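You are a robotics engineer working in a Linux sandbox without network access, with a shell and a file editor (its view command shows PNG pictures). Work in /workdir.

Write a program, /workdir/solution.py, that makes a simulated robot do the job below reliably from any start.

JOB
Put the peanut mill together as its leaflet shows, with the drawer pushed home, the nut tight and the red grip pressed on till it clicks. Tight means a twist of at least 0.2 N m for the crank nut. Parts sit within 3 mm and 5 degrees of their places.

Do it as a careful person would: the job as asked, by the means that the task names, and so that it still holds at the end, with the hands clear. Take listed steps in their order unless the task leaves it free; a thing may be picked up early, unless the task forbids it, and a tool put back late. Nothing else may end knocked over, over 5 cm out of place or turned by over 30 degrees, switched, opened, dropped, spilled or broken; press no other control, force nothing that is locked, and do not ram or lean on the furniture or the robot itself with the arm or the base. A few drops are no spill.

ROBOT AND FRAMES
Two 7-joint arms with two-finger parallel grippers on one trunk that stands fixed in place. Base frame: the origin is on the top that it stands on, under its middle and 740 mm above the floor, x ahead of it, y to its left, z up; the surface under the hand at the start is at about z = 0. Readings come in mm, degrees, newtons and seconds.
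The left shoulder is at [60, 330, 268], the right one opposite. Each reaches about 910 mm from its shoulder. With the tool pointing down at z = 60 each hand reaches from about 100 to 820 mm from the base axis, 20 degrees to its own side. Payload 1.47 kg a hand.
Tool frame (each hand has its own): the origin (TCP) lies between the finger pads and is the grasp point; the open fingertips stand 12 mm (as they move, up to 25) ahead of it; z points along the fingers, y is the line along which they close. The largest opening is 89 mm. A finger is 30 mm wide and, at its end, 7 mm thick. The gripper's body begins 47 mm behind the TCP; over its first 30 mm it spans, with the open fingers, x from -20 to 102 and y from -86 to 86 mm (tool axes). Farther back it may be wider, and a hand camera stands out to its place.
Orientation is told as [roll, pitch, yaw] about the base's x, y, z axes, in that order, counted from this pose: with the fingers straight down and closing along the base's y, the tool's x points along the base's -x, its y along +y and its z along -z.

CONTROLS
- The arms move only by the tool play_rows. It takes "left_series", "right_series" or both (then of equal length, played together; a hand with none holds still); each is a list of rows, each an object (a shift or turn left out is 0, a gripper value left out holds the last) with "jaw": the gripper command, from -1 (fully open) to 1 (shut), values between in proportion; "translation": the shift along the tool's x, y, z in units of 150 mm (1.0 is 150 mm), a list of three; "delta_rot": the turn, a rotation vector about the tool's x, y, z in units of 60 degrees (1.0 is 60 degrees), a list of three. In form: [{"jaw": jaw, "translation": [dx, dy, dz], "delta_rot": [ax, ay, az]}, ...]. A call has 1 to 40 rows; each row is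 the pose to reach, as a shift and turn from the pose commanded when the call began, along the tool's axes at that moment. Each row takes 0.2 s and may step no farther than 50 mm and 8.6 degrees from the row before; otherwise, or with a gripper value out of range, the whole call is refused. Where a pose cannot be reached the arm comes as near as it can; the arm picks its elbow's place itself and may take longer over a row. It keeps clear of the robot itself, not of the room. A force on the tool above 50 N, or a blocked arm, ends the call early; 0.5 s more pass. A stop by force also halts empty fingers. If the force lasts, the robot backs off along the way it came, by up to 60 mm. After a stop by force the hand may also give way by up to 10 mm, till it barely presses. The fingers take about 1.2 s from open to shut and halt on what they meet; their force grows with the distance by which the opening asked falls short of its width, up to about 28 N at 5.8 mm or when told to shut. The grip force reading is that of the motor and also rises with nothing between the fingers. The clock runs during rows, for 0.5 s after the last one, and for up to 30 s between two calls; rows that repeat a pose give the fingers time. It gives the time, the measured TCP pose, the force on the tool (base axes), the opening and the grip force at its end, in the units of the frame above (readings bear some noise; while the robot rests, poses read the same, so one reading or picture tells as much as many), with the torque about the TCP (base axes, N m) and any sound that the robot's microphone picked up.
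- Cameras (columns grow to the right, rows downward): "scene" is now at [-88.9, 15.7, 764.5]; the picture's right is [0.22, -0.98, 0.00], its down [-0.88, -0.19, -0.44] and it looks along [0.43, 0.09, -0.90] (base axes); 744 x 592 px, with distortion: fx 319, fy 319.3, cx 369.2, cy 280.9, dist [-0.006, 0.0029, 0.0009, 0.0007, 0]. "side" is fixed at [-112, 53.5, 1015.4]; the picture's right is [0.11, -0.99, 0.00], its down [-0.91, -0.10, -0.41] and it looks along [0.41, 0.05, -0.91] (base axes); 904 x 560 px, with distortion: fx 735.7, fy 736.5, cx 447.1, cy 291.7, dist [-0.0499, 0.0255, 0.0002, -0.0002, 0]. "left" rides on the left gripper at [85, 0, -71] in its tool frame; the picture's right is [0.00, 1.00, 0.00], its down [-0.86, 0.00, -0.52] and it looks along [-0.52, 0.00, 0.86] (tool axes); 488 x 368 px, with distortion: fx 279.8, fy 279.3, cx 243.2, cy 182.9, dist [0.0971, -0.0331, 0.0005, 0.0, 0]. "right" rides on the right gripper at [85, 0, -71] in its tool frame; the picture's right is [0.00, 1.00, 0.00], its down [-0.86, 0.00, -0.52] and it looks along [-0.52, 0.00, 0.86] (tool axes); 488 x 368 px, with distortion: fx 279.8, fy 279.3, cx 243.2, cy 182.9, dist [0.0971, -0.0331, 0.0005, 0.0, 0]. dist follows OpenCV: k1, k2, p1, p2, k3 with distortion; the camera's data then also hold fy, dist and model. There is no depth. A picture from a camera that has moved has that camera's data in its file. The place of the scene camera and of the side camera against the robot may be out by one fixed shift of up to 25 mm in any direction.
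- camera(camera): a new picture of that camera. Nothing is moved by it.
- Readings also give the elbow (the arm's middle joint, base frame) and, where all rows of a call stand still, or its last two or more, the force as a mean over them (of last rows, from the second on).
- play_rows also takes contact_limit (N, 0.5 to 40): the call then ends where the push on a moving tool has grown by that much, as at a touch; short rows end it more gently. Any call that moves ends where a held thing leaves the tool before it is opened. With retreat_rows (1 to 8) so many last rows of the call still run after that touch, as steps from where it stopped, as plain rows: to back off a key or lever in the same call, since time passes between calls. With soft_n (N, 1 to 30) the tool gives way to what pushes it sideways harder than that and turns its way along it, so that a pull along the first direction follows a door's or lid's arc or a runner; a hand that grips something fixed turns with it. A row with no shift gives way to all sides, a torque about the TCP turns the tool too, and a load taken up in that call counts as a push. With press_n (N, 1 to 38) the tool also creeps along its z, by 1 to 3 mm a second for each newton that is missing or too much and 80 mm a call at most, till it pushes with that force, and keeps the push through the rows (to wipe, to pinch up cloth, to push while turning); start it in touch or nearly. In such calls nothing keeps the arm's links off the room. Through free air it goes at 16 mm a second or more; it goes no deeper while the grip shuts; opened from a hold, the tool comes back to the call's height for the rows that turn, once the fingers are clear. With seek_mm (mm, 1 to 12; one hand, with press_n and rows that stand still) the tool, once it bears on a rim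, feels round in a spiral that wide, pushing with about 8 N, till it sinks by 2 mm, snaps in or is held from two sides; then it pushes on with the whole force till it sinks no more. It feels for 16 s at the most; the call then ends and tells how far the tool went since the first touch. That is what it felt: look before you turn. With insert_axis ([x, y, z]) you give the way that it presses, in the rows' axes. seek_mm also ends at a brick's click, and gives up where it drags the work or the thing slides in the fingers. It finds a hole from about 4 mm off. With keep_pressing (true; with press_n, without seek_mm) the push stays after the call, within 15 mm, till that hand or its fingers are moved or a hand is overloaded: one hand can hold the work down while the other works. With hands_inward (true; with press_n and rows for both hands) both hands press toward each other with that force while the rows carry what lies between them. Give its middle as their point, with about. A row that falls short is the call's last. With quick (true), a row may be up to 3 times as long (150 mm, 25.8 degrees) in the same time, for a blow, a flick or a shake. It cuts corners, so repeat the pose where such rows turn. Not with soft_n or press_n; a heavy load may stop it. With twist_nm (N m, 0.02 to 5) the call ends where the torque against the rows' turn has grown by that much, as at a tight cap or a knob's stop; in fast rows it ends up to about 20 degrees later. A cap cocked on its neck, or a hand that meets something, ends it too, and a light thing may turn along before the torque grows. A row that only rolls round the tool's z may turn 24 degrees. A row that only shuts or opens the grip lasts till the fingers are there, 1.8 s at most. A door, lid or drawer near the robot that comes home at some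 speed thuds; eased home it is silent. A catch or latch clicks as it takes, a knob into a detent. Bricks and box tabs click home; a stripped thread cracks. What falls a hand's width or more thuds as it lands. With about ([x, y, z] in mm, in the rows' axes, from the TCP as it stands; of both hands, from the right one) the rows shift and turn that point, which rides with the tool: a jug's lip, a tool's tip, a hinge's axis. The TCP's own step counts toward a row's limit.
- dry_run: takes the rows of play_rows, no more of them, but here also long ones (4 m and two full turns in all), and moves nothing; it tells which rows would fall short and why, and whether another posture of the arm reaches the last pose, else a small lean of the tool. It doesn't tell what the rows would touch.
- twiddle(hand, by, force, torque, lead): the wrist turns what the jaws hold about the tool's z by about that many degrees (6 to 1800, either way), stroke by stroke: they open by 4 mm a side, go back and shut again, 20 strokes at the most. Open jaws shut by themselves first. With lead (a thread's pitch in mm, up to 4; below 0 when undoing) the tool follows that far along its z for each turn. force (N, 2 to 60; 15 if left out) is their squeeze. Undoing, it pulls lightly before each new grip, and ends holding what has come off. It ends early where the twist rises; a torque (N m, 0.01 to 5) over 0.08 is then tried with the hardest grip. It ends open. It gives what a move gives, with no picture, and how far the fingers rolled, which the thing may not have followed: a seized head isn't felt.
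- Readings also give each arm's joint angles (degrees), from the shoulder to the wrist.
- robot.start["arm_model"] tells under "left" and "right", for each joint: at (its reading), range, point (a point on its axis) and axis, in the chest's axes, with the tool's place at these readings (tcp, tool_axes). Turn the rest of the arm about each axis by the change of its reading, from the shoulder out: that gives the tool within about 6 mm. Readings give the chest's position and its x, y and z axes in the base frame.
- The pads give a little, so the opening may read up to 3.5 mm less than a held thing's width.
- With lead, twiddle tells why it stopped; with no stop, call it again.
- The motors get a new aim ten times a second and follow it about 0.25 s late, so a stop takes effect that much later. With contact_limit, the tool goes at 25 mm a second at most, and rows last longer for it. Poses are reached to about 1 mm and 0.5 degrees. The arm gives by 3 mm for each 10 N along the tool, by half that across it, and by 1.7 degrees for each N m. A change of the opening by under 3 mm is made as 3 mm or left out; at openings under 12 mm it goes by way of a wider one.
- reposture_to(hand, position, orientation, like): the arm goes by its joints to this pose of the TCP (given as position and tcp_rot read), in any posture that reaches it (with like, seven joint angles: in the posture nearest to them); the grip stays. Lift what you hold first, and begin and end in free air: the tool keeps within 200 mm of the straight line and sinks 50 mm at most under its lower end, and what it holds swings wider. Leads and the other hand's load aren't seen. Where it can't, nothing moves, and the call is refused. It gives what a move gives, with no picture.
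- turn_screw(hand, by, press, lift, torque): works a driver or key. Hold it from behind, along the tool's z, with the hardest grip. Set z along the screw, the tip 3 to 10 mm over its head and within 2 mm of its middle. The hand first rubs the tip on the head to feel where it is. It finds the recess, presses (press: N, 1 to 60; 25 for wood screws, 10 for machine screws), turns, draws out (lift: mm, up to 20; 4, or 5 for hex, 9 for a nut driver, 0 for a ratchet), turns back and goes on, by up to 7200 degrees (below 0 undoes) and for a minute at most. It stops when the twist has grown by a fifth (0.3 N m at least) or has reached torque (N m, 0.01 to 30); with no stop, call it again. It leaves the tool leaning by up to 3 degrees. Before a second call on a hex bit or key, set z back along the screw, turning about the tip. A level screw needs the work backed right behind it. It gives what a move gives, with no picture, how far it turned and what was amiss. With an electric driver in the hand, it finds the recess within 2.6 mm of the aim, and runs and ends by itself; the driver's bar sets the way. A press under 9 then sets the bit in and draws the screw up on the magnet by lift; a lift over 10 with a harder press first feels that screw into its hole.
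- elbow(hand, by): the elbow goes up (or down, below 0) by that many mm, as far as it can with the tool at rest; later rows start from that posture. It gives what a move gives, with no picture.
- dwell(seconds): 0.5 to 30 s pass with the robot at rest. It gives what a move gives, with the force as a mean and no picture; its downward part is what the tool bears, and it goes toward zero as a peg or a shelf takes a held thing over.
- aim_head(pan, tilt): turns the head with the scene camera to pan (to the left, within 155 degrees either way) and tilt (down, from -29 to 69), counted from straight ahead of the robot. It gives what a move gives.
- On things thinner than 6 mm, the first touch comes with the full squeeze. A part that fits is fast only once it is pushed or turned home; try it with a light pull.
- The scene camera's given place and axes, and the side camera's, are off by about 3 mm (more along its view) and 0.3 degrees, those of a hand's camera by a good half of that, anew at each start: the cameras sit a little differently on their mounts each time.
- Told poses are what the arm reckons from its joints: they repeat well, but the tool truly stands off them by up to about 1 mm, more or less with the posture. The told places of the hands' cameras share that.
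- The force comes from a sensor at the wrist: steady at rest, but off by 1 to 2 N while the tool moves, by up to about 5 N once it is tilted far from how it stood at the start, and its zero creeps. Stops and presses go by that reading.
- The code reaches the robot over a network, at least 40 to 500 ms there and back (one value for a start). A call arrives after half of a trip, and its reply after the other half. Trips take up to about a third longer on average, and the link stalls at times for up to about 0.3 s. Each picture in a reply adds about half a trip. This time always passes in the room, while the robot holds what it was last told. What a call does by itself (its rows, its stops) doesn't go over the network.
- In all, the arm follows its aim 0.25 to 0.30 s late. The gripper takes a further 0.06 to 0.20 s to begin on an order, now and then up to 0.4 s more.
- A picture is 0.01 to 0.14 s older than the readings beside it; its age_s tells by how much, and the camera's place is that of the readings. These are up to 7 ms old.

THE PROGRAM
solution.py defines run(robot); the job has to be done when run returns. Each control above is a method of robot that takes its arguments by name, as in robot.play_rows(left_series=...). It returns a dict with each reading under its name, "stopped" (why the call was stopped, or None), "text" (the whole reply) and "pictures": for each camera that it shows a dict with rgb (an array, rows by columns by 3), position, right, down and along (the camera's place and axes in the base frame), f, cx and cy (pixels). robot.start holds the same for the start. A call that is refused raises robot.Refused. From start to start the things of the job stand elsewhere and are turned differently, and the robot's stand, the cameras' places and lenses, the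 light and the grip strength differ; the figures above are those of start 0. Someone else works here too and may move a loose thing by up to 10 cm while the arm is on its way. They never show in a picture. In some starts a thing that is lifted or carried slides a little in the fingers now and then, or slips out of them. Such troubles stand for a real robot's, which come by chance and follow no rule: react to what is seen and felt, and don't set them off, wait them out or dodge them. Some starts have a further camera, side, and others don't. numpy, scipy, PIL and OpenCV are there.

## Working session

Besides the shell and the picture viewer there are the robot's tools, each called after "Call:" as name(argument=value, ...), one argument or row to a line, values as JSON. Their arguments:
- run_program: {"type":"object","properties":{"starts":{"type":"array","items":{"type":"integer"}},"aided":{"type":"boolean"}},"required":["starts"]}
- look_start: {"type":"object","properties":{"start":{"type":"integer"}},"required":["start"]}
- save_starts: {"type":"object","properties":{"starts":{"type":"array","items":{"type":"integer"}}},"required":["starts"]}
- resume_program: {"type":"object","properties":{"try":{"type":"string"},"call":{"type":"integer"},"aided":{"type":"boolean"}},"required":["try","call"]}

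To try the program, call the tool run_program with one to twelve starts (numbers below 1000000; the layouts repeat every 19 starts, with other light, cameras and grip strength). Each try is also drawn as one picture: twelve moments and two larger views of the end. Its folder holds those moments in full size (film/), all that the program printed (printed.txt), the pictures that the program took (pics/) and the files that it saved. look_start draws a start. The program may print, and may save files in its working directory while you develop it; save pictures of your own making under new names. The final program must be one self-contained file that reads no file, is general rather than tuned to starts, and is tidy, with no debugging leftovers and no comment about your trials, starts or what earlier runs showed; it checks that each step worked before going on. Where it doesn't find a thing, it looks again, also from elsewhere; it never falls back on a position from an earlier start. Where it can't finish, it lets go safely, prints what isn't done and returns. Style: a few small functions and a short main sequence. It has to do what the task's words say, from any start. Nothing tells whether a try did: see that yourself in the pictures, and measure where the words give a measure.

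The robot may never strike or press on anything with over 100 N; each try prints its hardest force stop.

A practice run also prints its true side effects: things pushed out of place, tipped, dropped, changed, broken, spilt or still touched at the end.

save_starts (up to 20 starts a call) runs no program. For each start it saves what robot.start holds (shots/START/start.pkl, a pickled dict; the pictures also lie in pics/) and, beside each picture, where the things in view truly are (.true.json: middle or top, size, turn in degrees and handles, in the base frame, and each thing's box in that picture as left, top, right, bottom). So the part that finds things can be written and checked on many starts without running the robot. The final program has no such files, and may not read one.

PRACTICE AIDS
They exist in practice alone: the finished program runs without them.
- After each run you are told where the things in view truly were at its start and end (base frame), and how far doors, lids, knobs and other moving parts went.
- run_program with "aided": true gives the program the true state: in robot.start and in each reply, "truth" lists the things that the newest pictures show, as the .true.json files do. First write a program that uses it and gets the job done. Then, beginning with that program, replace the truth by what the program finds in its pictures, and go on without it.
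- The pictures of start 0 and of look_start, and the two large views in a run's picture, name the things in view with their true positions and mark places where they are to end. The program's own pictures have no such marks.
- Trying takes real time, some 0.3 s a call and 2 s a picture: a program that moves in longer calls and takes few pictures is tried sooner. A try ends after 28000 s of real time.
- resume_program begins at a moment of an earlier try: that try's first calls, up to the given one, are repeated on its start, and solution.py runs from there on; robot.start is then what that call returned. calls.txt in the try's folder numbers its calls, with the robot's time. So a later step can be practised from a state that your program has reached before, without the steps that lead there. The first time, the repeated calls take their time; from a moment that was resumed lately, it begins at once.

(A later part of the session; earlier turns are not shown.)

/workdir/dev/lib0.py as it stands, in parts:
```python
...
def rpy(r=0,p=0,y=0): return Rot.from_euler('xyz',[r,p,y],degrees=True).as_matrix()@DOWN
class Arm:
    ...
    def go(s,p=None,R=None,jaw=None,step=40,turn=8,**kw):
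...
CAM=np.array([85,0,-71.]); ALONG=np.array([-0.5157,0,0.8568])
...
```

Call:
run_program(
  starts=[0],
  aided=true,
)

```text
start 0: the program ran to its end; ended at 23 s after 18 calls; force stops 0; side effects: none; picture: runs/002_start0/film.png
truly, at the start (base frame, mm): peanut mill body middle [361.0, 30.0, 50.0], turned -95.0 degrees; meal drawer middle [214.0, 185.0, 34.0], turned -35.0 degrees; grinding ring middle [195.0, 42.0, 23.0], turned -170.0 degrees; grinding spindle middle [348.0, -94.0, 22.0], turned 63.0 degrees; mill hopper middle [403.0, 380.0, 40.0], turned 69.0 degrees; spindle guide middle [363.0, 199.0, 22.0], turned 23.0 degrees; mill crank middle [481.0, -209.0, 24.0], turned -44.0 degrees; crank nut middle [386.0, -248.0, 19.0], turned -175.0 degrees; crank grip middle [120.0, -254.0, 13.0], turned 63.0 degrees; peanut mill board middle [351.0, 65.0, 12.0], turned -91.0 degrees; peanut mill leaflet middle [643.0, 82.0, 133.0], turned -90.0 degrees
truly, at the end (base frame, mm): peanut mill body middle [361.0, 30.0, 50.0], turned -95.0 degrees; meal drawer middle [214.0, 185.0, 34.0], turned -35.0 degrees; grinding ring middle [195.0, 42.0, 23.0], turned -170.0 degrees; grinding spindle middle [348.0, -94.0, 22.0], turned 63.0 degrees; mill hopper middle [403.0, 380.0, 40.0], turned 69.0 degrees; spindle guide middle [363.0, 199.0, 22.0], turned 23.0 degrees; mill crank middle [481.0, -209.0, 24.0], turned -44.0 degrees; crank nut middle [386.0, -248.0, 19.0], turned -175.0 degrees; crank grip middle [120.0, -254.0, 13.0], turned 63.0 degrees; peanut mill board middle [351.0, 65.0, 12.0], turned -91.0 degrees; peanut mill leaflet middle [643.0, 82.0, 133.0], turned -90.0 degrees
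clock: 3.8
left_position: [370.1, 81.3, 290.4]
left_tcp_rot: [0.1, 0.0, 0.1]
left_wrist_force: [0.0, -0.2, 0.1]
left_moment: [0.02, -0.01, 0.0]
left_gripper_width: 88.8
left_grasp_force: 0.1
left_joint angles: [54.0, -16.1, -13.5, 122.7, -3.9, 73.1, -137.7]
left_elbow: [51.1, 363.0, 563.9]
right_position: [250.4, -349.6, 300.2]
right_tcp_rot: [-0.1, 0.0, 0.1]
right_wrist_force: [0.2, 0.0, -0.3]
right_moment: [-0.01, 0.02, 0.0]
right_gripper_width: 88.8
right_grasp_force: 0.1
right_joint angles: [39.2, -67.7, -22.9, 146.7, -21.4, 98.7, -153.4]
right_elbow: [-123.0, -506.0, 423.9]
left joints allow a turn about the tool's z of: [40.0, -320.0]
chest position: [-0.1, 0.0, 267.9]
chest axes: [[1.0, 0.0, 0.0], [0.0, 1.0, 0.0], [0.0, 0.0, 1.0]]
head pan, tilt: [12.5, 64.1]
['stopped', 'text', 'clock', 'left_position', 'left_tcp_rot', 'left_wrist_force', 'left_moment', 'left_gripper_width', 'left_grasp_force', 'left_joint angles', 'left_elbow', 'right_position', 'right_tcp_rot', 'right_wrist_force', 'right_moment', 'right_gripper_width', 'right_grasp_force', 'right_joint angles', 'right_elbow', "left joints allow a turn about the tool's z of", 'chest position', 'chest axes', 'head pan, tilt', 'truth', 'pictures'] []
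taken
```

```bash
cd /workdir; ls runs/002_start0 runs/002_start0/pics; cat runs/002_start0/calls.txt | cut -c1-200; cat > dev/mont.py <<'EOF'
import sys
from PIL import Image
out,cols,scale=sys.argv[1],int(sys.argv[2]),float(sys.argv[3])
ims=[Image.open(f).convert('RGB') for f in sys.argv[4:]]
ims=[i.resize((int(i.width*scale),int(i.height*scale)),Image.LANCZOS) for i in ims]
w=max(i.width for i in ims);h=max(i.height for i in ims)
W=Image.new('RGB',(w*cols,h*((len(ims)+cols-1)//cols)))
for k,i in enumerate(ims): W.paste(i,((k%cols)*w,(k//cols)*h))
W.save(out)
EOF
python3 - <<'EOF'
import glob
from PIL import Image
f=sorted(glob.glob('/workdir/runs/002_start0/pics/*left.png'))
print(f)
for k,x in enumerate(f): Image.open(x).rotate(180).save(f'/workdir/v/l{k}.png')
EOF
```

```text
runs/002_start0:
calls.txt
film
film.png
pics
printed.txt
solution.py

runs/002_start0/pics:
000_left.json
000_left.png
000_right.json
000_right.png
000_scene.json
000_scene.png
000_side.json
000_side.png
005_left.json
005_left.png
007_left.json
007_left.png
009_left.json
009_left.png
012_left.json
012_left.png
014_left.json
014_left.png
017_left.json
017_left.png
019_left.json
019_left.png
022_side.json
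022_side.png
1 2.6 s play_rows
2 3.8 s play_rows
3 5.3 s play_rows
4 5.5 s camera
5 7.5 s play_rows
6 7.7 s camera
7 9.3 s play_rows
8 9.5 s camera
9 11.9 s play_rows
10 12.1 s camera
11 15.3 s play_rows
12 15.5 s camera
13 17.9 s play_rows
14 18.1 s camera
15 19.9 s play_rows
16 20.1 s camera
17 23.1 s play_rows
18 23.3 s camera
['/workdir/runs/002_start0/pics/000_left.png', '/workdir/runs/002_start0/pics/005_left.png', '/workdir/runs/002_start0/pics/007_left.png', '/workdir/runs/002_start0/pics/009_left.png', '/workdir/runs/002_start0/pics/012_left.png', '/workdir/runs/002_start0/pics/014_left.png', '/workdir/runs/002_start0/pics/017_left.png', '/workdir/runs/002_start0/pics/019_left.png']
```

```bash
cd /workdir; python3 dev/mont.py v/m.png 3 1.3 v/l2.png v/l3.png v/l4.png v/l5.png v/l6.png v/l7.png; python3 dev/mont.py v/m2.png 1 2.5 v/l1.png
```

```text
(no output)
```

View /workdir/v/m.png

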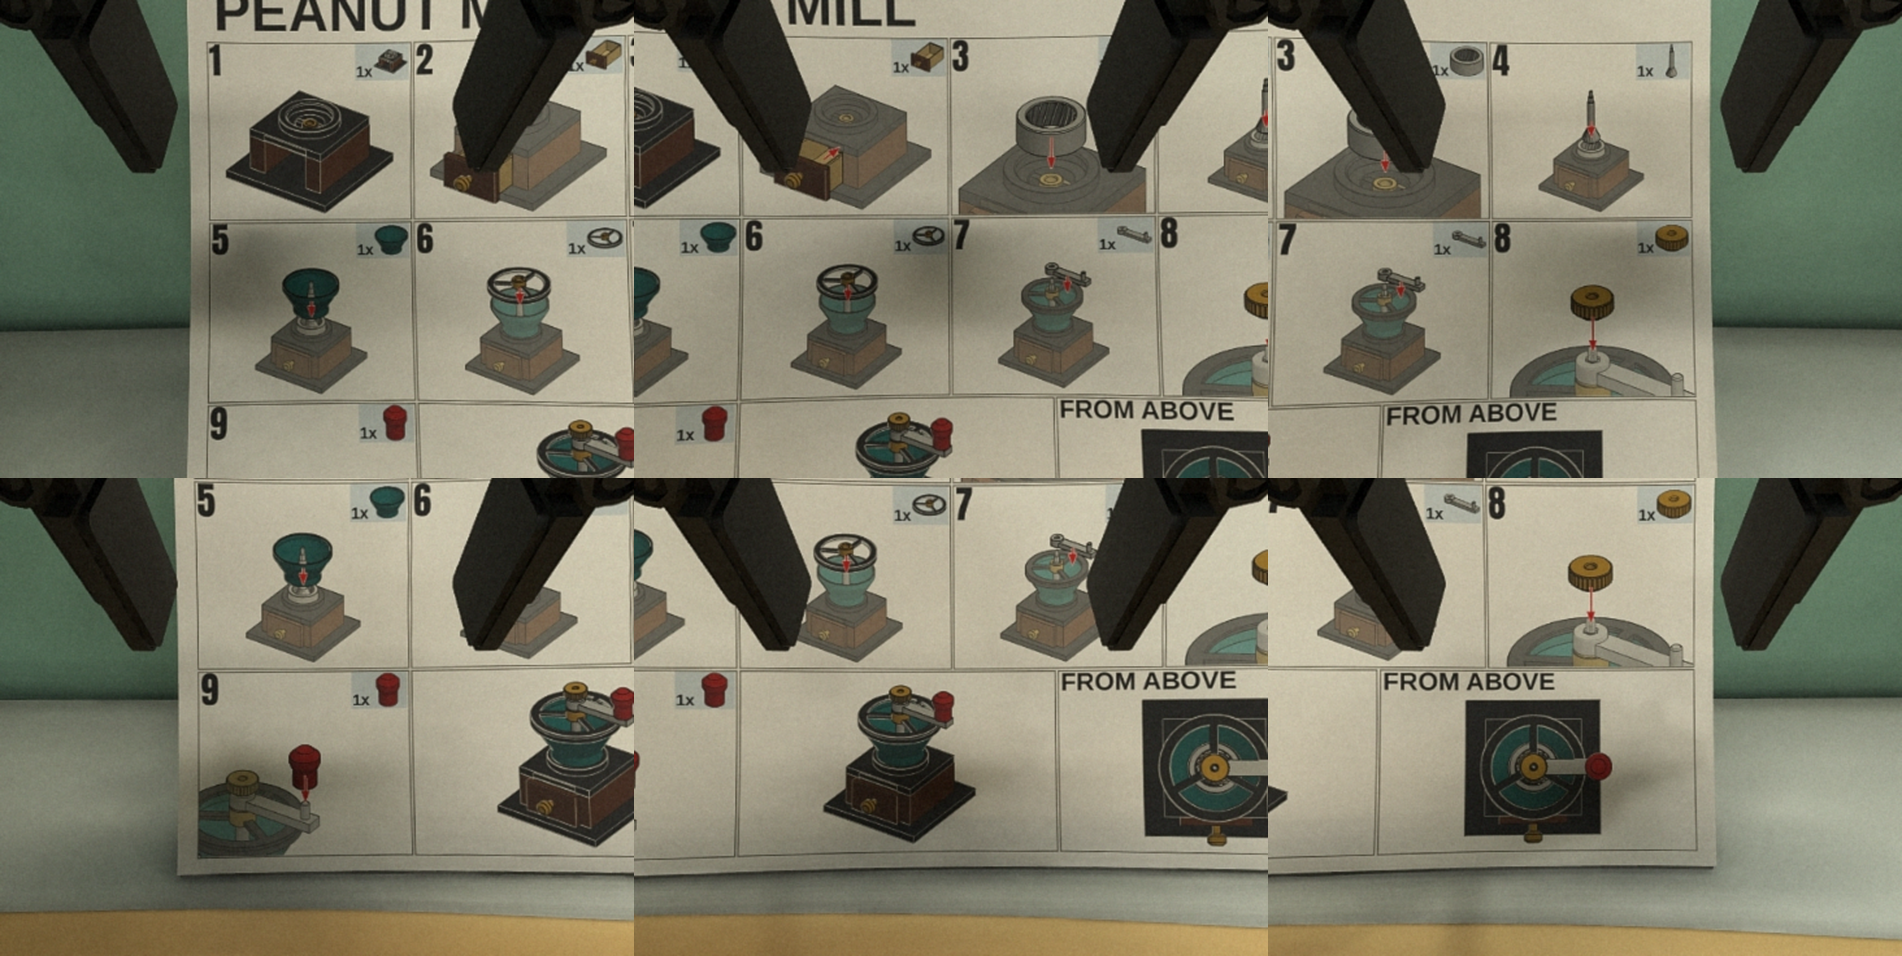

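View /workdir/v/m2.png

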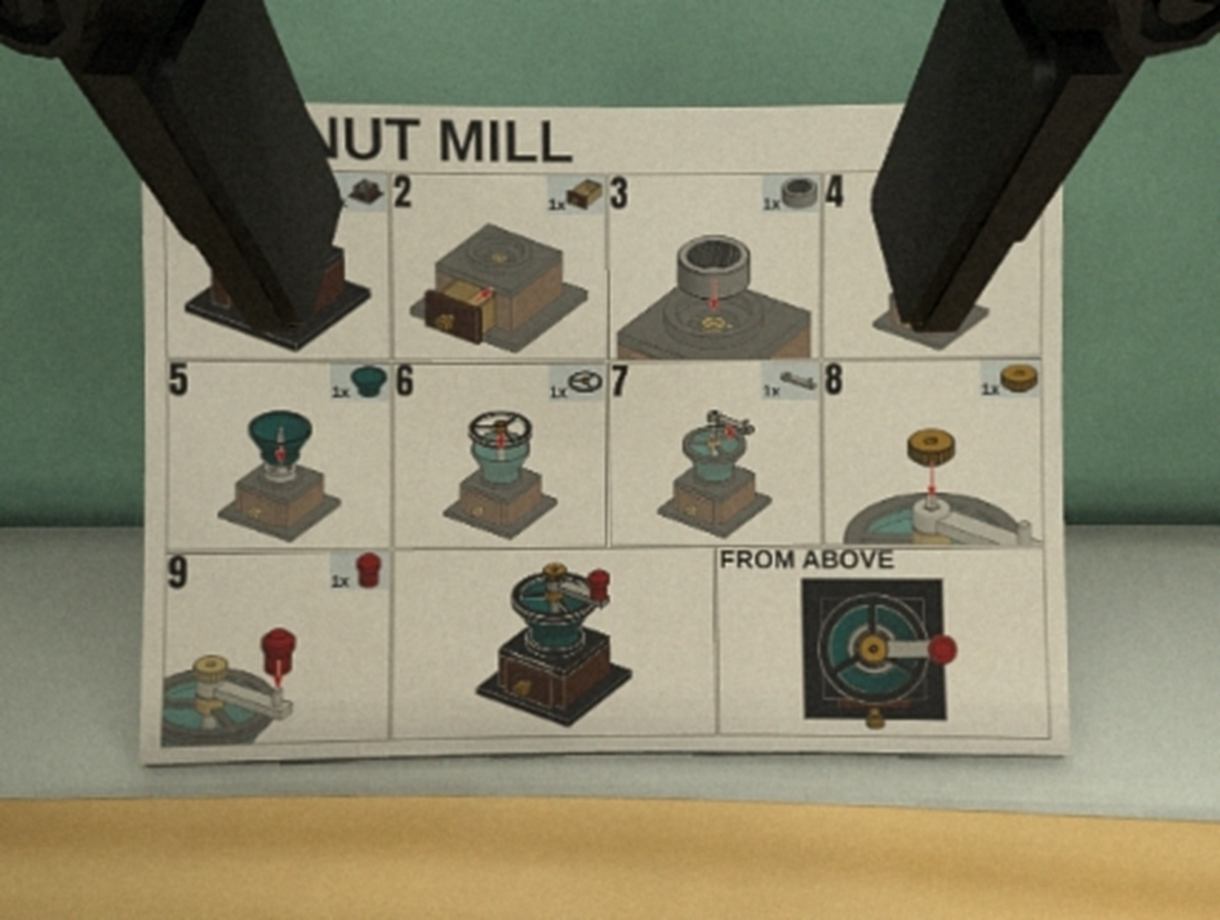

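```bash
cd /workdir; cat dev/lib0.py > solution.py; cat >> solution.py <<'EOF'
def run(robot):
    L=Arm(robot,'left'); Rr=Arm(robot,'right')
    shots={}
    def shot(a,name,t,pitch,yaw,d):
        a.go([a.p[0],a.p[1],max(a.p[2],200)])
        R=rpy(0,pitch,yaw); p=np.array(t)-R@(ALONG*d+CAM)
        a.go([p[0],p[1],max(p[2],200)],R); a.go(p,R); r=robot.camera(camera=a.side); c=r['pictures'][a.side]
        shots[name]=(c,r['truth'],r['text']); print(name,a.r['stopped'],np.round(a.p-p,1))
        cv2.imwrite(name+'.png',c['rgb'][:,:,::-1])
    Rr.go([250,-350,300])
    shot(L,'body_top',[361,30,88],31,0,150)
    shot(L,'body_0',[361,30,80],0,0,170)
    shot(L,'body_front',[330,30,55],-30,0,190)
    shot(L,'ring_top',[195,42,34],31,0,140)
    shot(L,'ring_0',[195,42,34],0,0,140)
    shot(L,'drawer_top',[214,185,55],31,0,170)
    shot(L,'drawer_0',[214,185,45],0,-35,160)
    shot(L,'drawer_1',[214,185,35],-25,-35,170)
    shot(L,'drawer_2',[214,185,35],-20,40,170)
    shot(L,'guide_top',[363,199,30],31,0,160)
    shot(L,'guide_0',[363,199,25],-25,0,170)
    shot(L,'hopper_top',[403,380,68],31,0,160)
    shot(L,'hopper_0',[403,380,45],-30,0,170)
    L.go([L.p[0],L.p[1],280]); L.go([300,350,300],rpy())
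    shot(Rr,'spindle_top',[348,-94,25],31,0,150)
    shot(Rr,'spindle_0',[348,-94,25],0,60,150)
    shot(Rr,'spindle_1',[310,-104,20],0,0,125)
    shot(Rr,'spindle_2',[390,-84,25],0,0,130)
    shot(Rr,'crank_top',[481,-209,24],31,0,140)
    shot(Rr,'crank_0',[481,-209,24],0,46,130)
    shot(Rr,'crank_1',[481,-209,24],-30,46,150)
    shot(Rr,'nut_top',[386,-248,26],31,0,135)
    shot(Rr,'nut_0',[386,-248,20],-20,0,140)
    Rr.go([Rr.p[0],Rr.p[1],280]);Rr.go([300,-200,280],rpy())
    pickle.dump(shots,open('shots.pkl','wb'))
EOF
```

```text
(no output)
```

Call:
run_program(
  starts=[0],
  aided=true,
)

```text
start 0: the program ran to its end; ended at 130 s after 93 calls; force stops 0; side effects: pressed on right screen with the arm or base; picture: runs/003_start0/film.png
truly, at the start (base frame, mm): peanut mill body middle [361.0, 30.0, 50.0], turned -95.0 degrees; meal drawer middle [214.0, 185.0, 34.0], turned -35.0 degrees; grinding ring middle [195.0, 42.0, 23.0], turned -170.0 degrees; grinding spindle middle [348.0, -94.0, 22.0], turned 63.0 degrees; mill hopper middle [403.0, 380.0, 40.0], turned 69.0 degrees; spindle guide middle [363.0, 199.0, 22.0], turned 23.0 degrees; mill crank middle [481.0, -209.0, 24.0], turned -44.0 degrees; crank nut middle [386.0, -248.0, 19.0], turned -175.0 degrees; crank grip middle [120.0, -254.0, 13.0], turned 63.0 degrees; peanut mill board middle [351.0, 65.0, 12.0], turned -91.0 degrees; peanut mill leaflet middle [643.0, 82.0, 133.0], turned -90.0 degrees
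truly, at the end (base frame, mm): peanut mill body middle [361.0, 30.0, 50.0], turned -95.0 degrees; meal drawer middle [214.0, 185.0, 34.0], turned -35.0 degrees; grinding ring middle [195.0, 42.0, 23.0], turned -170.0 degrees; grinding spindle middle [348.0, -94.0, 22.0], turned 63.0 degrees; mill hopper middle [403.0, 380.0, 40.0], turned 69.0 degrees; spindle guide middle [363.0, 199.0, 22.0], turned 23.0 degrees; mill crank middle [481.0, -209.0, 24.0], turned -44.0 degrees; crank nut middle [386.0, -248.0, 19.0], turned -175.0 degrees; crank grip middle [120.0, -254.0, 13.0], turned 63.0 degrees; peanut mill board middle [351.0, 65.0, 12.0], turned -91.0 degrees
body_top None [-0.2  0.2  0.1]
body_0 None [-0.1 -0.3  0.6]
body_front None [-0.3 -0.1  0.2]
ring_top None [ 0.4 -0.4  0.3]
ring_0 None [-0.1  0.   0.4]
drawer_top None [ 0.8 -0.1 -0.1]
drawer_0 None [-1.1  0.5  0.2]
drawer_1 None [10.2 -7.2 67.1]
drawer_2 None [-0.5  1.3  0.8]
guide_top None [-0.9  0.  -0.5]
guide_0 None [-0.8  0.1 -0.4]
hopper_top None [-0.4  0.1 -0.8]
hopper_0 None [ 0.1 -0.6 -0.3]
spindle_top None [-0.3  0.8 -0.6]
spindle_0 None [ 0.1 -0.6  0.7]
spindle_1 None [ 0.7 -0.2  0.2]
spindle_2 None [-1.7  0.2 -0.5]
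crank_top None [0.1 0.  0.1]
crank_0 None [-0.1  0.4  0.8]
crank_1 None [ 0.3 -0.9  0.8]
nut_top None [-1.2 -0.1  0.8]
nut_0 None [-0.4 -0.7 -0.7]
```

```bash
cd /workdir/runs/003_start0; ls . | head -40; python3 ../../dev/mont.py ../../v/m.png 3 1.3 body_top.png body_0.png body_front.png ring_top.png ring_0.png drawer_top.png drawer_0.png drawer_1.png drawer_2.png; python3 - <<'EOF'
import pickle,re
s=pickle.load(open('shots.pkl','rb'))
EOF
```

```text
body_0.png
body_front.png
body_top.png
calls.txt
crank_0.png
crank_1.png
crank_top.png
drawer_0.png
drawer_1.png
drawer_2.png
drawer_top.png
film
film.png
guide_0.png
guide_top.png
hopper_0.png
hopper_top.png
nut_0.png
nut_top.png
pics
printed.txt
ring_0.png
ring_top.png
shots.pkl
solution.py
spindle_0.png
spindle_1.png
spindle_2.png
spindle_top.png
```

View /workdir/v/m.png

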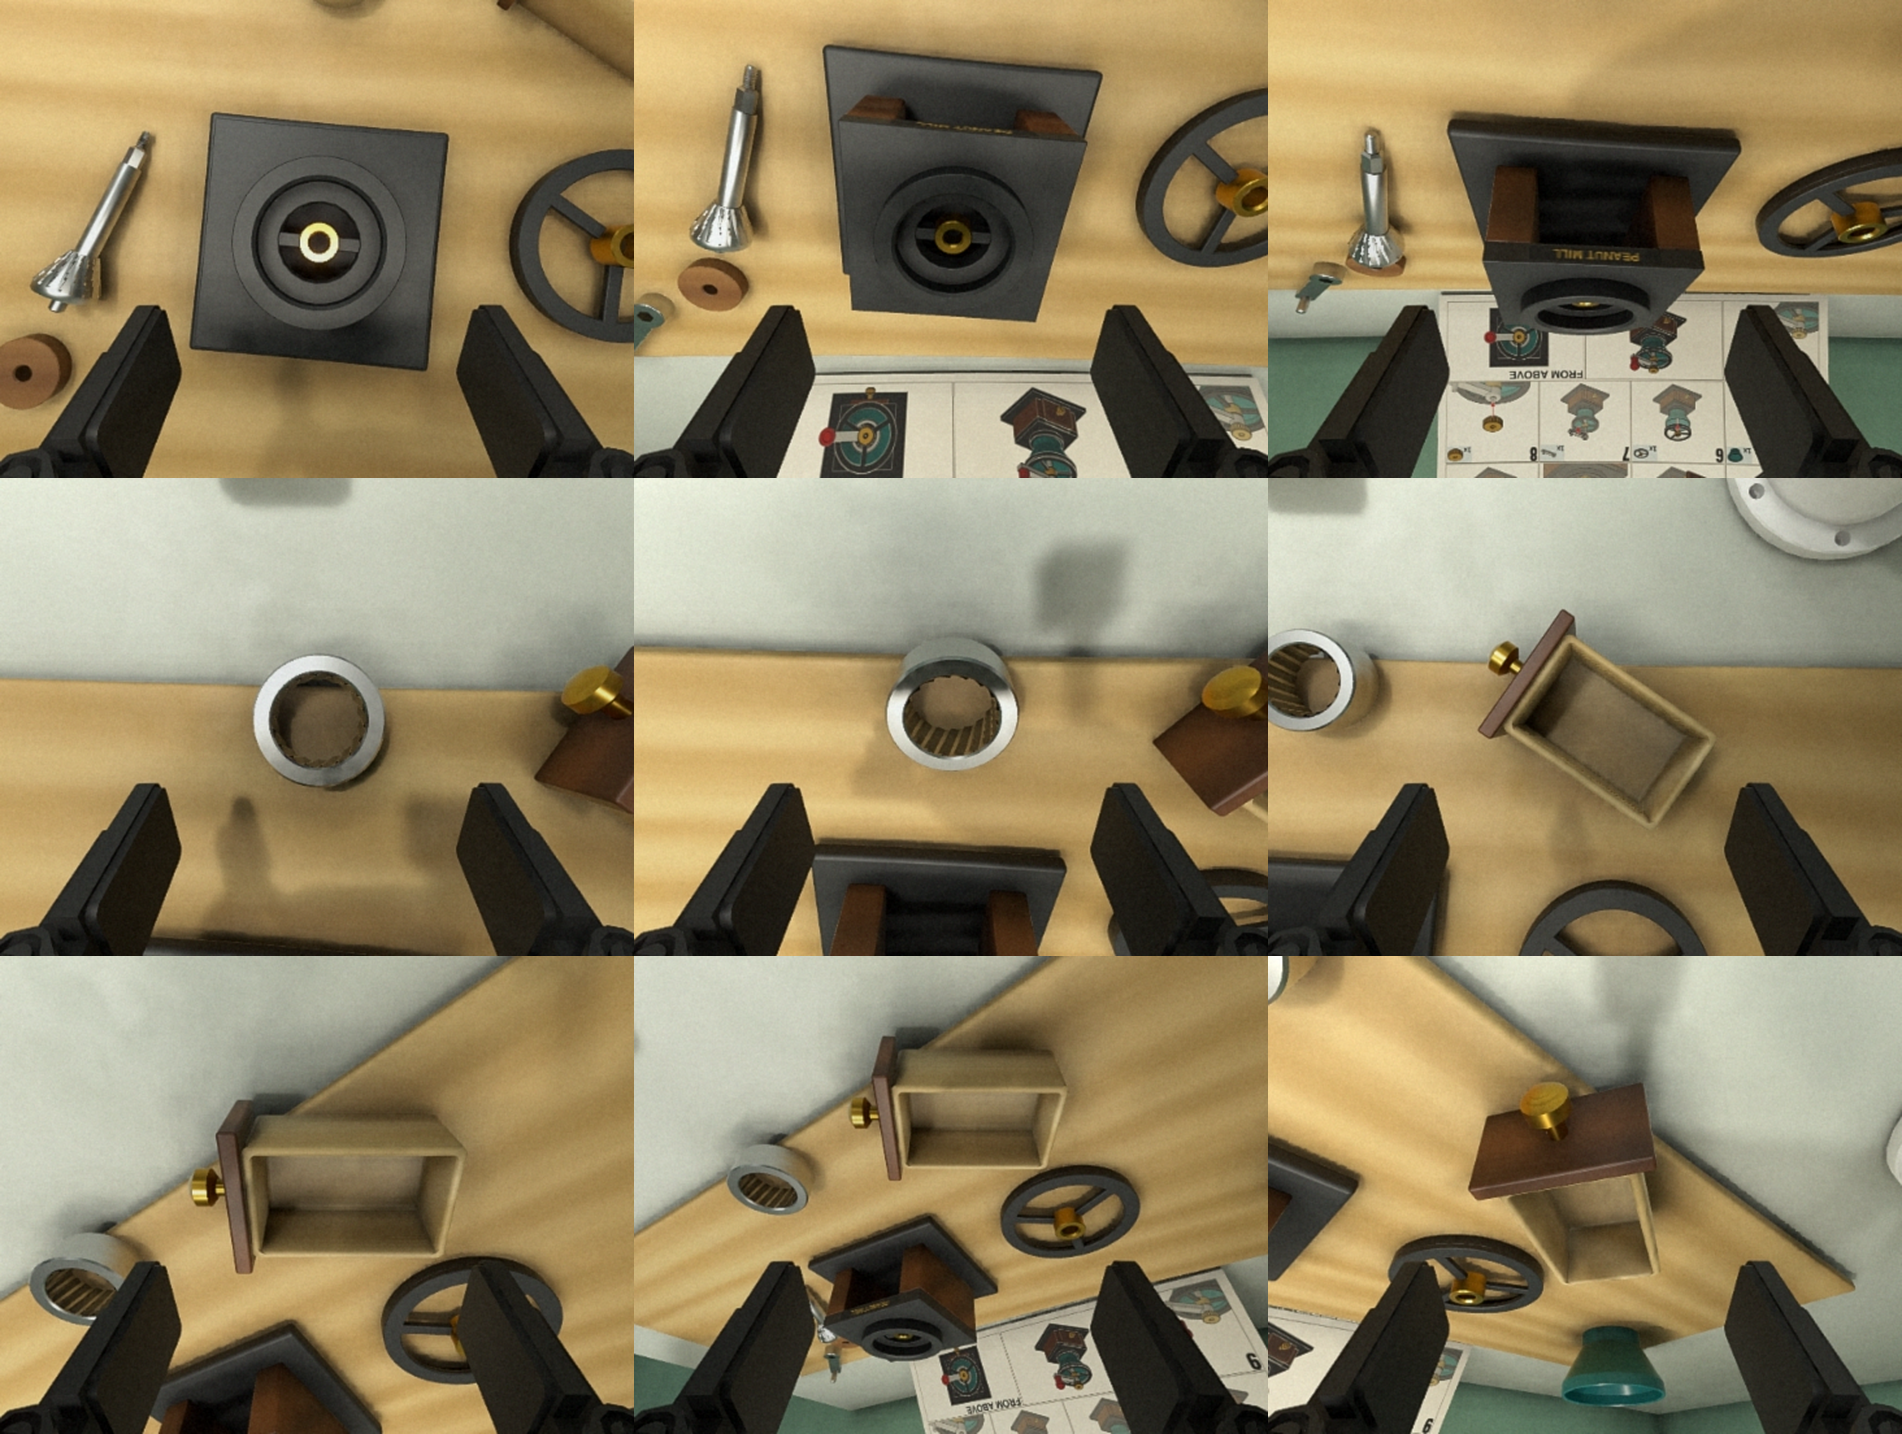

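View /workdir/runs/003_start0/film.png

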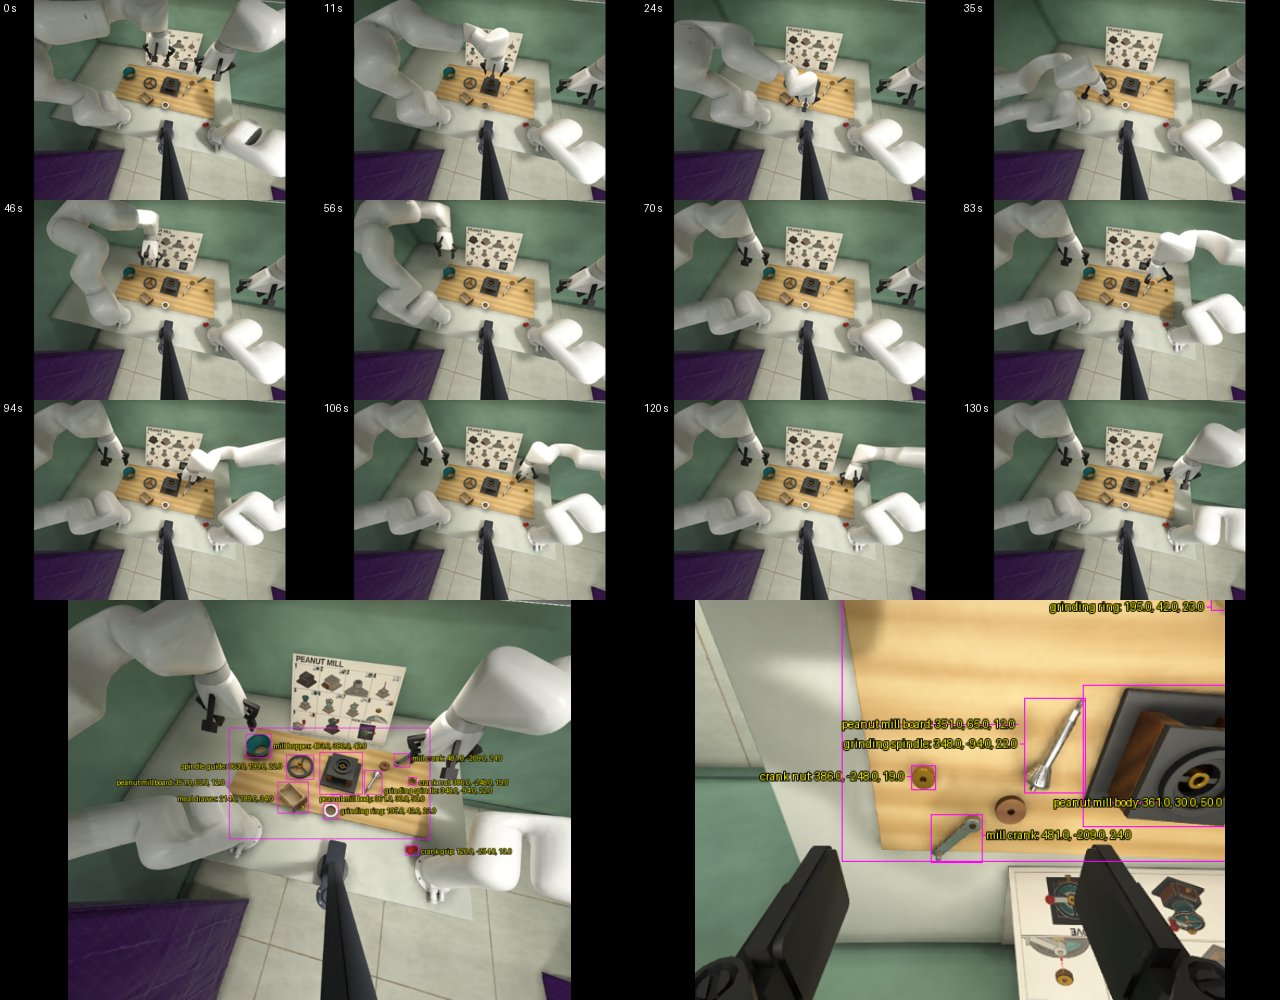

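```bash
cd /workdir/runs/003_start0; python3 - <<'EOF'
from PIL import Image
n='guide_top guide_0 hopper_top hopper_0 spindle_top spindle_0 spindle_1 spindle_2 crank_top crank_0 crank_1 nut_0'.split()
W=Image.new('RGB',(4*480,3*480))
for k,x in enumerate(n):
    im=Image.open(x+'.png'); h=120 if k<6 else (70 if k in(6,7,11) else 100)
    W.paste(im.crop((243-h,183-h,243+h,183+h)).resize((480,480),Image.LANCZOS),((k%4)*480,(k//4)*480))
W.save('../../v/m.png')
EOF
```

```text
(no output)
```

View /workdir/v/m.png

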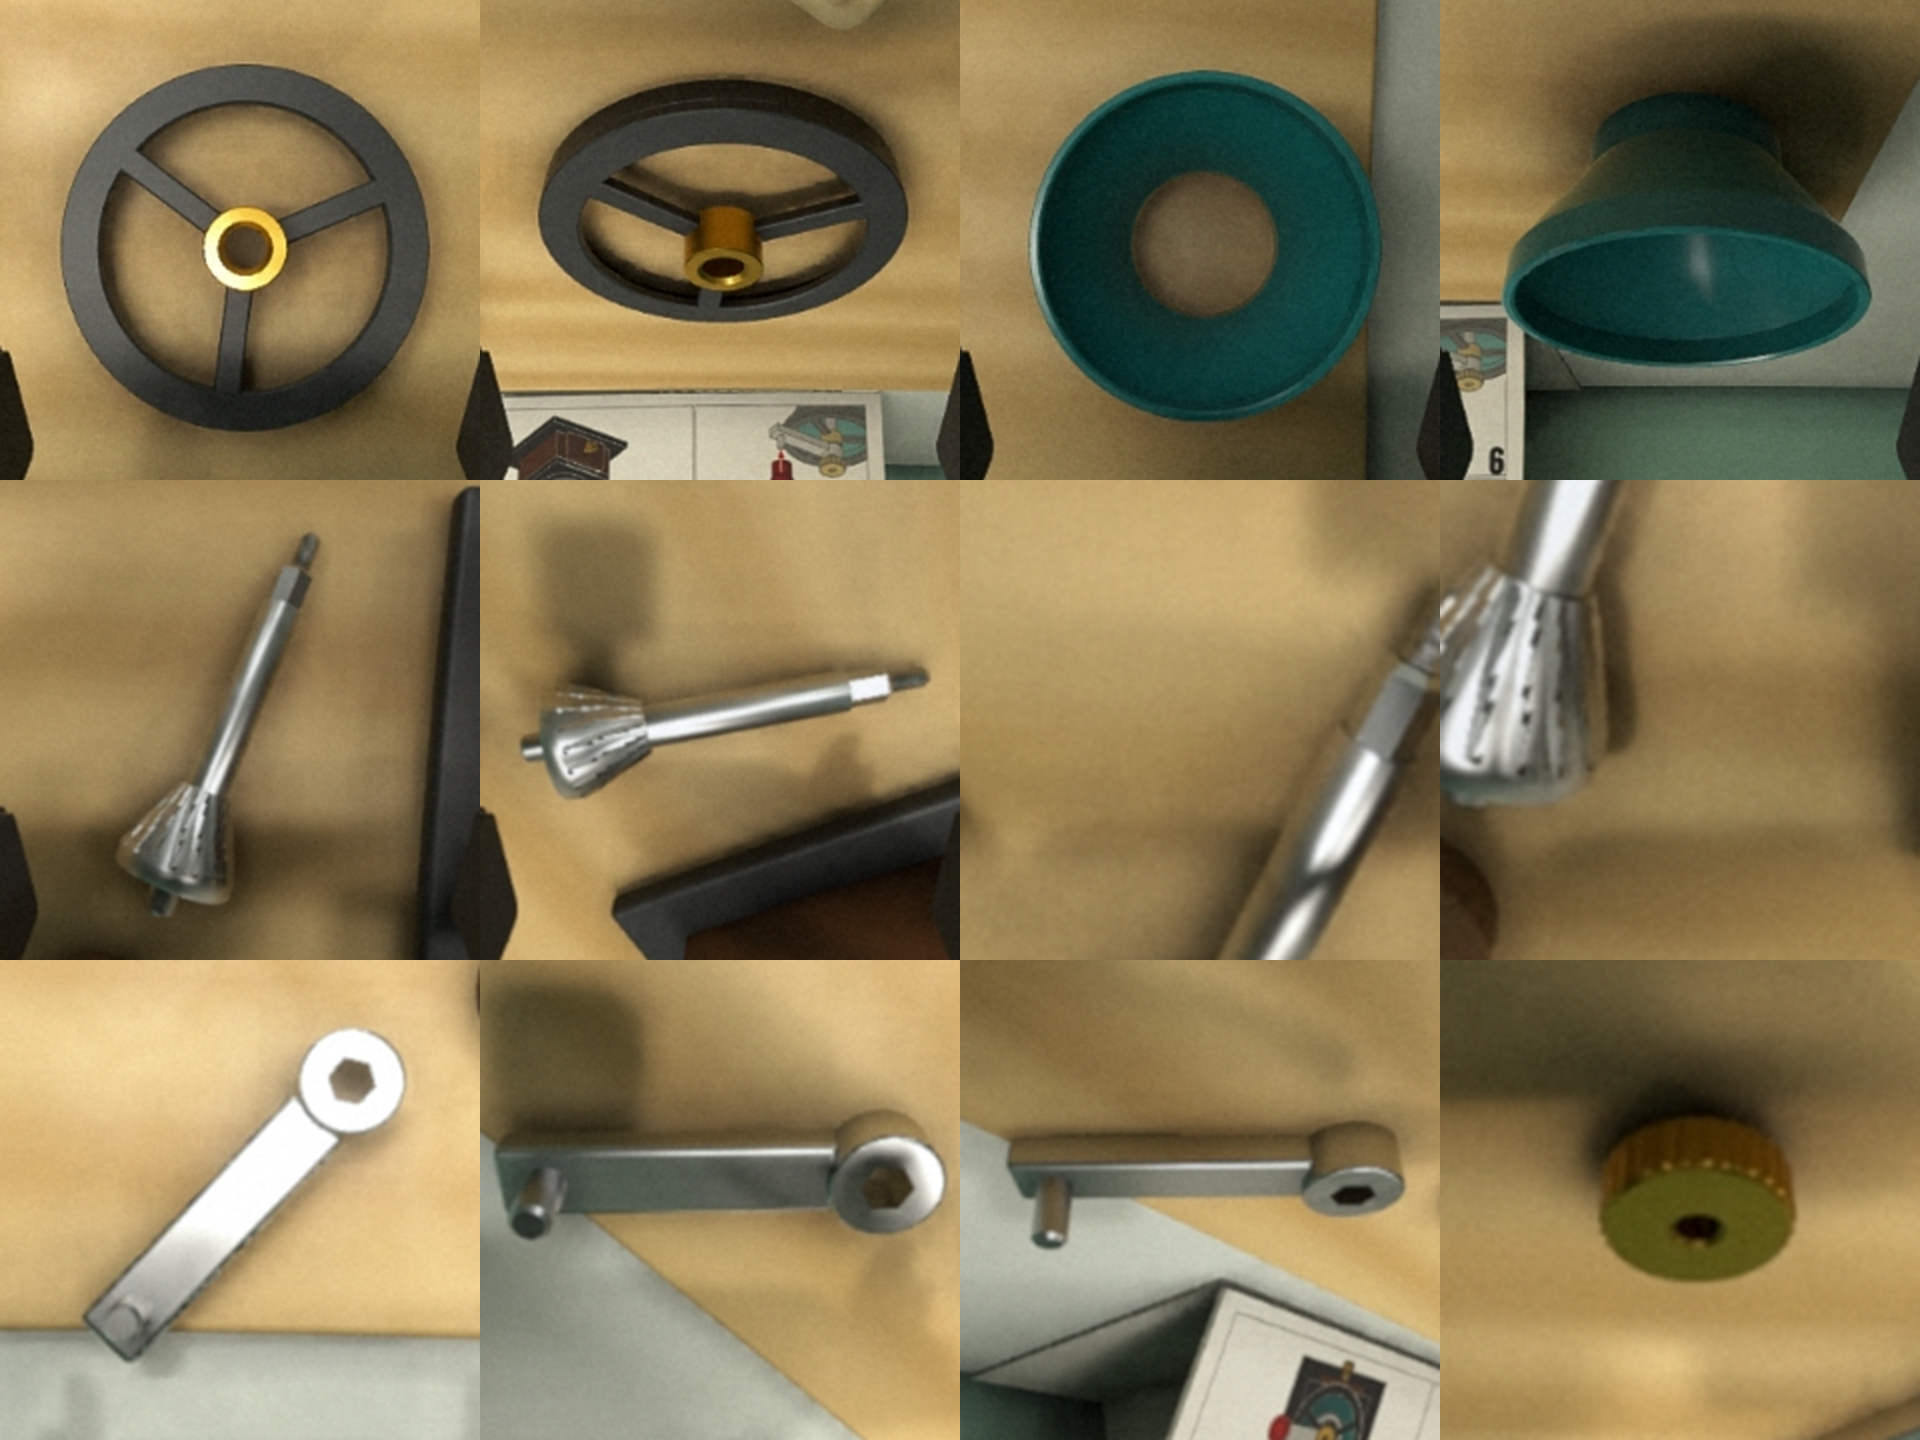

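```bash
cd /workdir; cat dev/lib0.py > solution.py; cat >> solution.py <<'EOF'
def run(robot):
    L=Arm(robot,'left'); Rr=Arm(robot,'right')
    shots={}
    def shot(a,name,t,pitch,yaw,d):
        a.go([a.p[0],a.p[1],max(a.p[2],200)])
        R=rpy(0,pitch,yaw); p=np.array(t)-R@(ALONG*d+CAM)
        a.go([p[0],p[1],max(p[2],200)],R); a.go(p,R); r=robot.camera(camera=a.side); c=r['pictures'][a.side]
        shots[name]=(c,r['truth'],a.r); print(name,a.r['stopped'],np.round(a.p-p,1),a.r[a.side+'_elbow'],a.r[a.side+'_joint angles'])
        cv2.imwrite(name+'.png',c['rgb'][:,:,::-1])
    for pan,tilt in ((-70,45),(0,35),(70,45),(150,45)):
        r=robot.aim_head(pan=pan,tilt=tilt)
        if 'scene' not in r['pictures']: print('nopic'); r=robot.camera(camera='scene')
        shots[f'head{pan}']=(r['pictures']['scene'],None,None); cv2.imwrite(f'head{pan}.png',r['pictures']['scene']['rgb'][:,:,::-1])
    L.go([300,250,280])
    shot(Rr,'grip_top',[228,24,25],31,35,135)
    shot(Rr,'grip_0',[228,24,25],0,35,125)
    shot(Rr,'grip_1',[228,24,25],-20,125,140)
    shot(Rr,'body_top',[332,32,88],31,30,130)
    shot(Rr,'body_1',[332,32,70],-10,80,160)
    shot(Rr,'body_front',[285,34,50],-35,0,180)
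    shot(Rr,'spindle_0',[462,-186,110],-15,10,150)
    shot(Rr,'spindle_1',[462,-186,70],-40,10,200)
    shot(Rr,'nut_top',[328,-118,26],31,10,135)
    shot(Rr,'ring_0',[214,-300,30],0,0,135)
    Rr.go([Rr.p[0],Rr.p[1],280]);Rr.go([300,-200,280],rpy())
    print(robot.dry_run(right_series=[dict(translation=[0,0,1.],delta_rot=[0,0,-2])])['text'])
    r=robot.dry_run(right_series=[dict(translation=[1,-1,1.],delta_rot=[0,0,0]),dict(translation=[2,-1,1.],delta_rot=[0,0,0])]); print({k:v for k,v in r.items() if k!='truth'})
    pickle.dump(shots,open('shots.pkl','wb'))
EOF
python3 - <<'EOF'
import json,glob
for f in sorted(glob.glob('/workdir/runs/003_start0/film/*'))[:3]: print(f)
EOF
```

```text
/workdir/runs/003_start0/film/00_0s.png
/workdir/runs/003_start0/film/01_11s.png
/workdir/runs/003_start0/film/02_24s.png
```

Call:
run_program(
  starts=[1],
  aided=true,
)

```text
start 1: the program ran to its end; ended at 63 s after 53 calls; force stops 2, the hardest at 69 N; side effects: none; picture: runs/004_start1/film.png
truly, at the start (base frame, mm): peanut mill body middle [332.0, 32.0, 50.0], turned -93.0 degrees; meal drawer middle [245.0, 262.0, 34.0], turned 98.0 degrees; grinding ring middle [214.0, -300.0, 23.0], turned 77.0 degrees; grinding spindle middle [462.0, -186.0, 69.0], turned 100.0 degrees; mill hopper middle [401.0, 317.0, 40.0], turned 12.0 degrees; spindle guide middle [436.0, 181.0, 22.0], turned -93.0 degrees; mill crank middle [440.0, -277.0, 24.0], turned -23.0 degrees; crank nut middle [328.0, -118.0, 19.0], turned -141.0 degrees; crank grip middle [228.0, 24.0, 25.0], turned -55.0 degrees; peanut mill leaflet middle [646.0, 62.0, 133.0], turned -90.0 degrees; peanut mill board middle [342.0, 31.0, 12.0], turned -93.0 degrees; roast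 peanut dish middle [452.0, -259.0, 649.0], turned -90.0 degrees; lid finial middle [440.0, 67.0, 647.0], turned -90.0 degrees; new year tray board middle [560.0, -103.0, 626.0], turned -90.0 degrees; green pea dish middle [452.0, -353.0, 649.0], turned -90.0 degrees; new year tray middle [580.0, -85.0, 643.0], turned -90.0 degrees
truly, at the end (base frame, mm): peanut mill body middle [332.0, 32.0, 50.0], turned -93.0 degrees; meal drawer middle [245.0, 262.0, 34.0], turned 98.0 degrees; grinding ring middle [214.0, -300.0, 23.0], turned 77.0 degrees; grinding spindle middle [462.0, -186.0, 69.0], turned 100.0 degrees; mill hopper middle [401.0, 317.0, 40.0], turned 12.0 degrees; spindle guide middle [436.0, 181.0, 22.0], turned -93.0 degrees; mill crank middle [440.0, -277.0, 24.0], turned -23.0 degrees; crank nut middle [328.0, -118.0, 19.0], turned -141.0 degrees; crank grip middle [226.0, 22.0, 25.0], turned -110.0 degrees; peanut mill board middle [342.0, 31.0, 12.0], turned -93.0 degrees; peanut mill leaflet middle [646.0, 62.0, 133.0], turned -90.0 degrees; lid finial middle [440.0, 67.0, 647.0], turned -90.0 degrees; new year tray board middle [560.0, -103.0, 626.0], turned -90.0 degrees
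nopic
nopic
nopic
nopic
grip_top stopped in row 4 (right hand): the force on the tool passed its limit at 69 N (the readings are from after the stop); the commanded pose is now the measured one [ 1.7 -1.1 39.2] [159.0, -192.9, 513.0] [52.9, 24.4, 4.0, 107.2, 8.9, 78.1, -161.2]
grip_0 stopped in row 4 (right hand): the force on the tool passed its limit at 52 N (the readings are from after the stop); the commanded pose is now the measured one [-0.  -0.5 29.4] [90.0, -274.8, 559.1] [53.4, 2.1, 9.8, 139.7, -0.6, 38.9, -151.5]
grip_1 None [  1.5   2.5 122.9] [339.0, -360.0, 168.0] [165.2, -115.8, -53.5, 136.8, -81.9, 115.4, -175.3]
body_top None [-10.   -5.2  57.6] [340.0, -301.1, 365.0] [175.1, -71.1, -87.7, 87.1, -48.1, 109.0, -129.0]
body_1 None [ 0.1  0.1 -1. ] [325.1, -443.2, 342.9] [146.6, -77.2, -78.4, 132.1, -76.0, 80.4, -159.7]
body_front None [ 0.1  0.4 -0.3] [232.1, -312.8, 510.9] [168.0, -35.4, -82.8, 143.0, -77.9, 74.3, -46.1]
spindle_0 None [ 0.6 -0.5 -0.1] [209.1, -578.0, 340.0] [111.2, -79.4, -69.6, 139.9, -81.1, 87.9, -116.3]
spindle_1 None [ 0.1  0.4 -0.2] [91.1, -625.1, 293.1] [86.1, -87.8, -74.7, 173.2, -112.6, 76.7, -105.7]
nut_top None [-0.4 -0.5 -0.3] [315.1, -471.9, 324.1] [140.5, -78.4, -93.9, 116.2, -53.0, 94.9, -115.2]
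ring_0 None [  6.    7.7 125.2] [67.0, -628.0, 272.1] [84.6, -96.9, -41.5, 160.3, -43.5, 112.0, -109.1]
right hand would fall short: row 1 (row 1: joint 2, 7 at its end (1 is at the shoulder); short by 36.0 mm and 29.0 degrees; another posture of the arm reaches the last pose)
{'stopped': None, 'text': "right hand would fall short: row 1, 2 (row 1: the arm would meet the robot's body; short by 119.0 mm and 0.0 degrees; no clear posture reaches the last pose from here)", 'right hand would fall short': "row 1, 2 (row 1: the arm would meet the robot's body; short by 119.0 mm and 0.0 degrees; no clear posture reaches the last pose from here)", 'pictures': {}}
```

```bash
cd /workdir/runs/004_start1; python3 ../../dev/mont.py ../../v/m.png 2 1.0 head-70.png head0.png head70.png head150.png; python3 - <<'EOF'
from PIL import Image
n='grip_top grip_0 body_1 body_front spindle_0 spindle_1 nut_top body_top'.split()
W=Image.new('RGB',(4*480,2*480))
for k,x in enumerate(n):
    im=Image.open(x+'.png'); h=120 if k in(2,3,5) else (70 if k in(6,7,11) else 100)
    W.paste(im.crop((243-h,183-h,243+h,183+h)).resize((480,480),Image.LANCZOS),((k%4)*480,(k//4)*480))
W.save('../../v/m2.png')
EOF
```

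```text
(no output)
```

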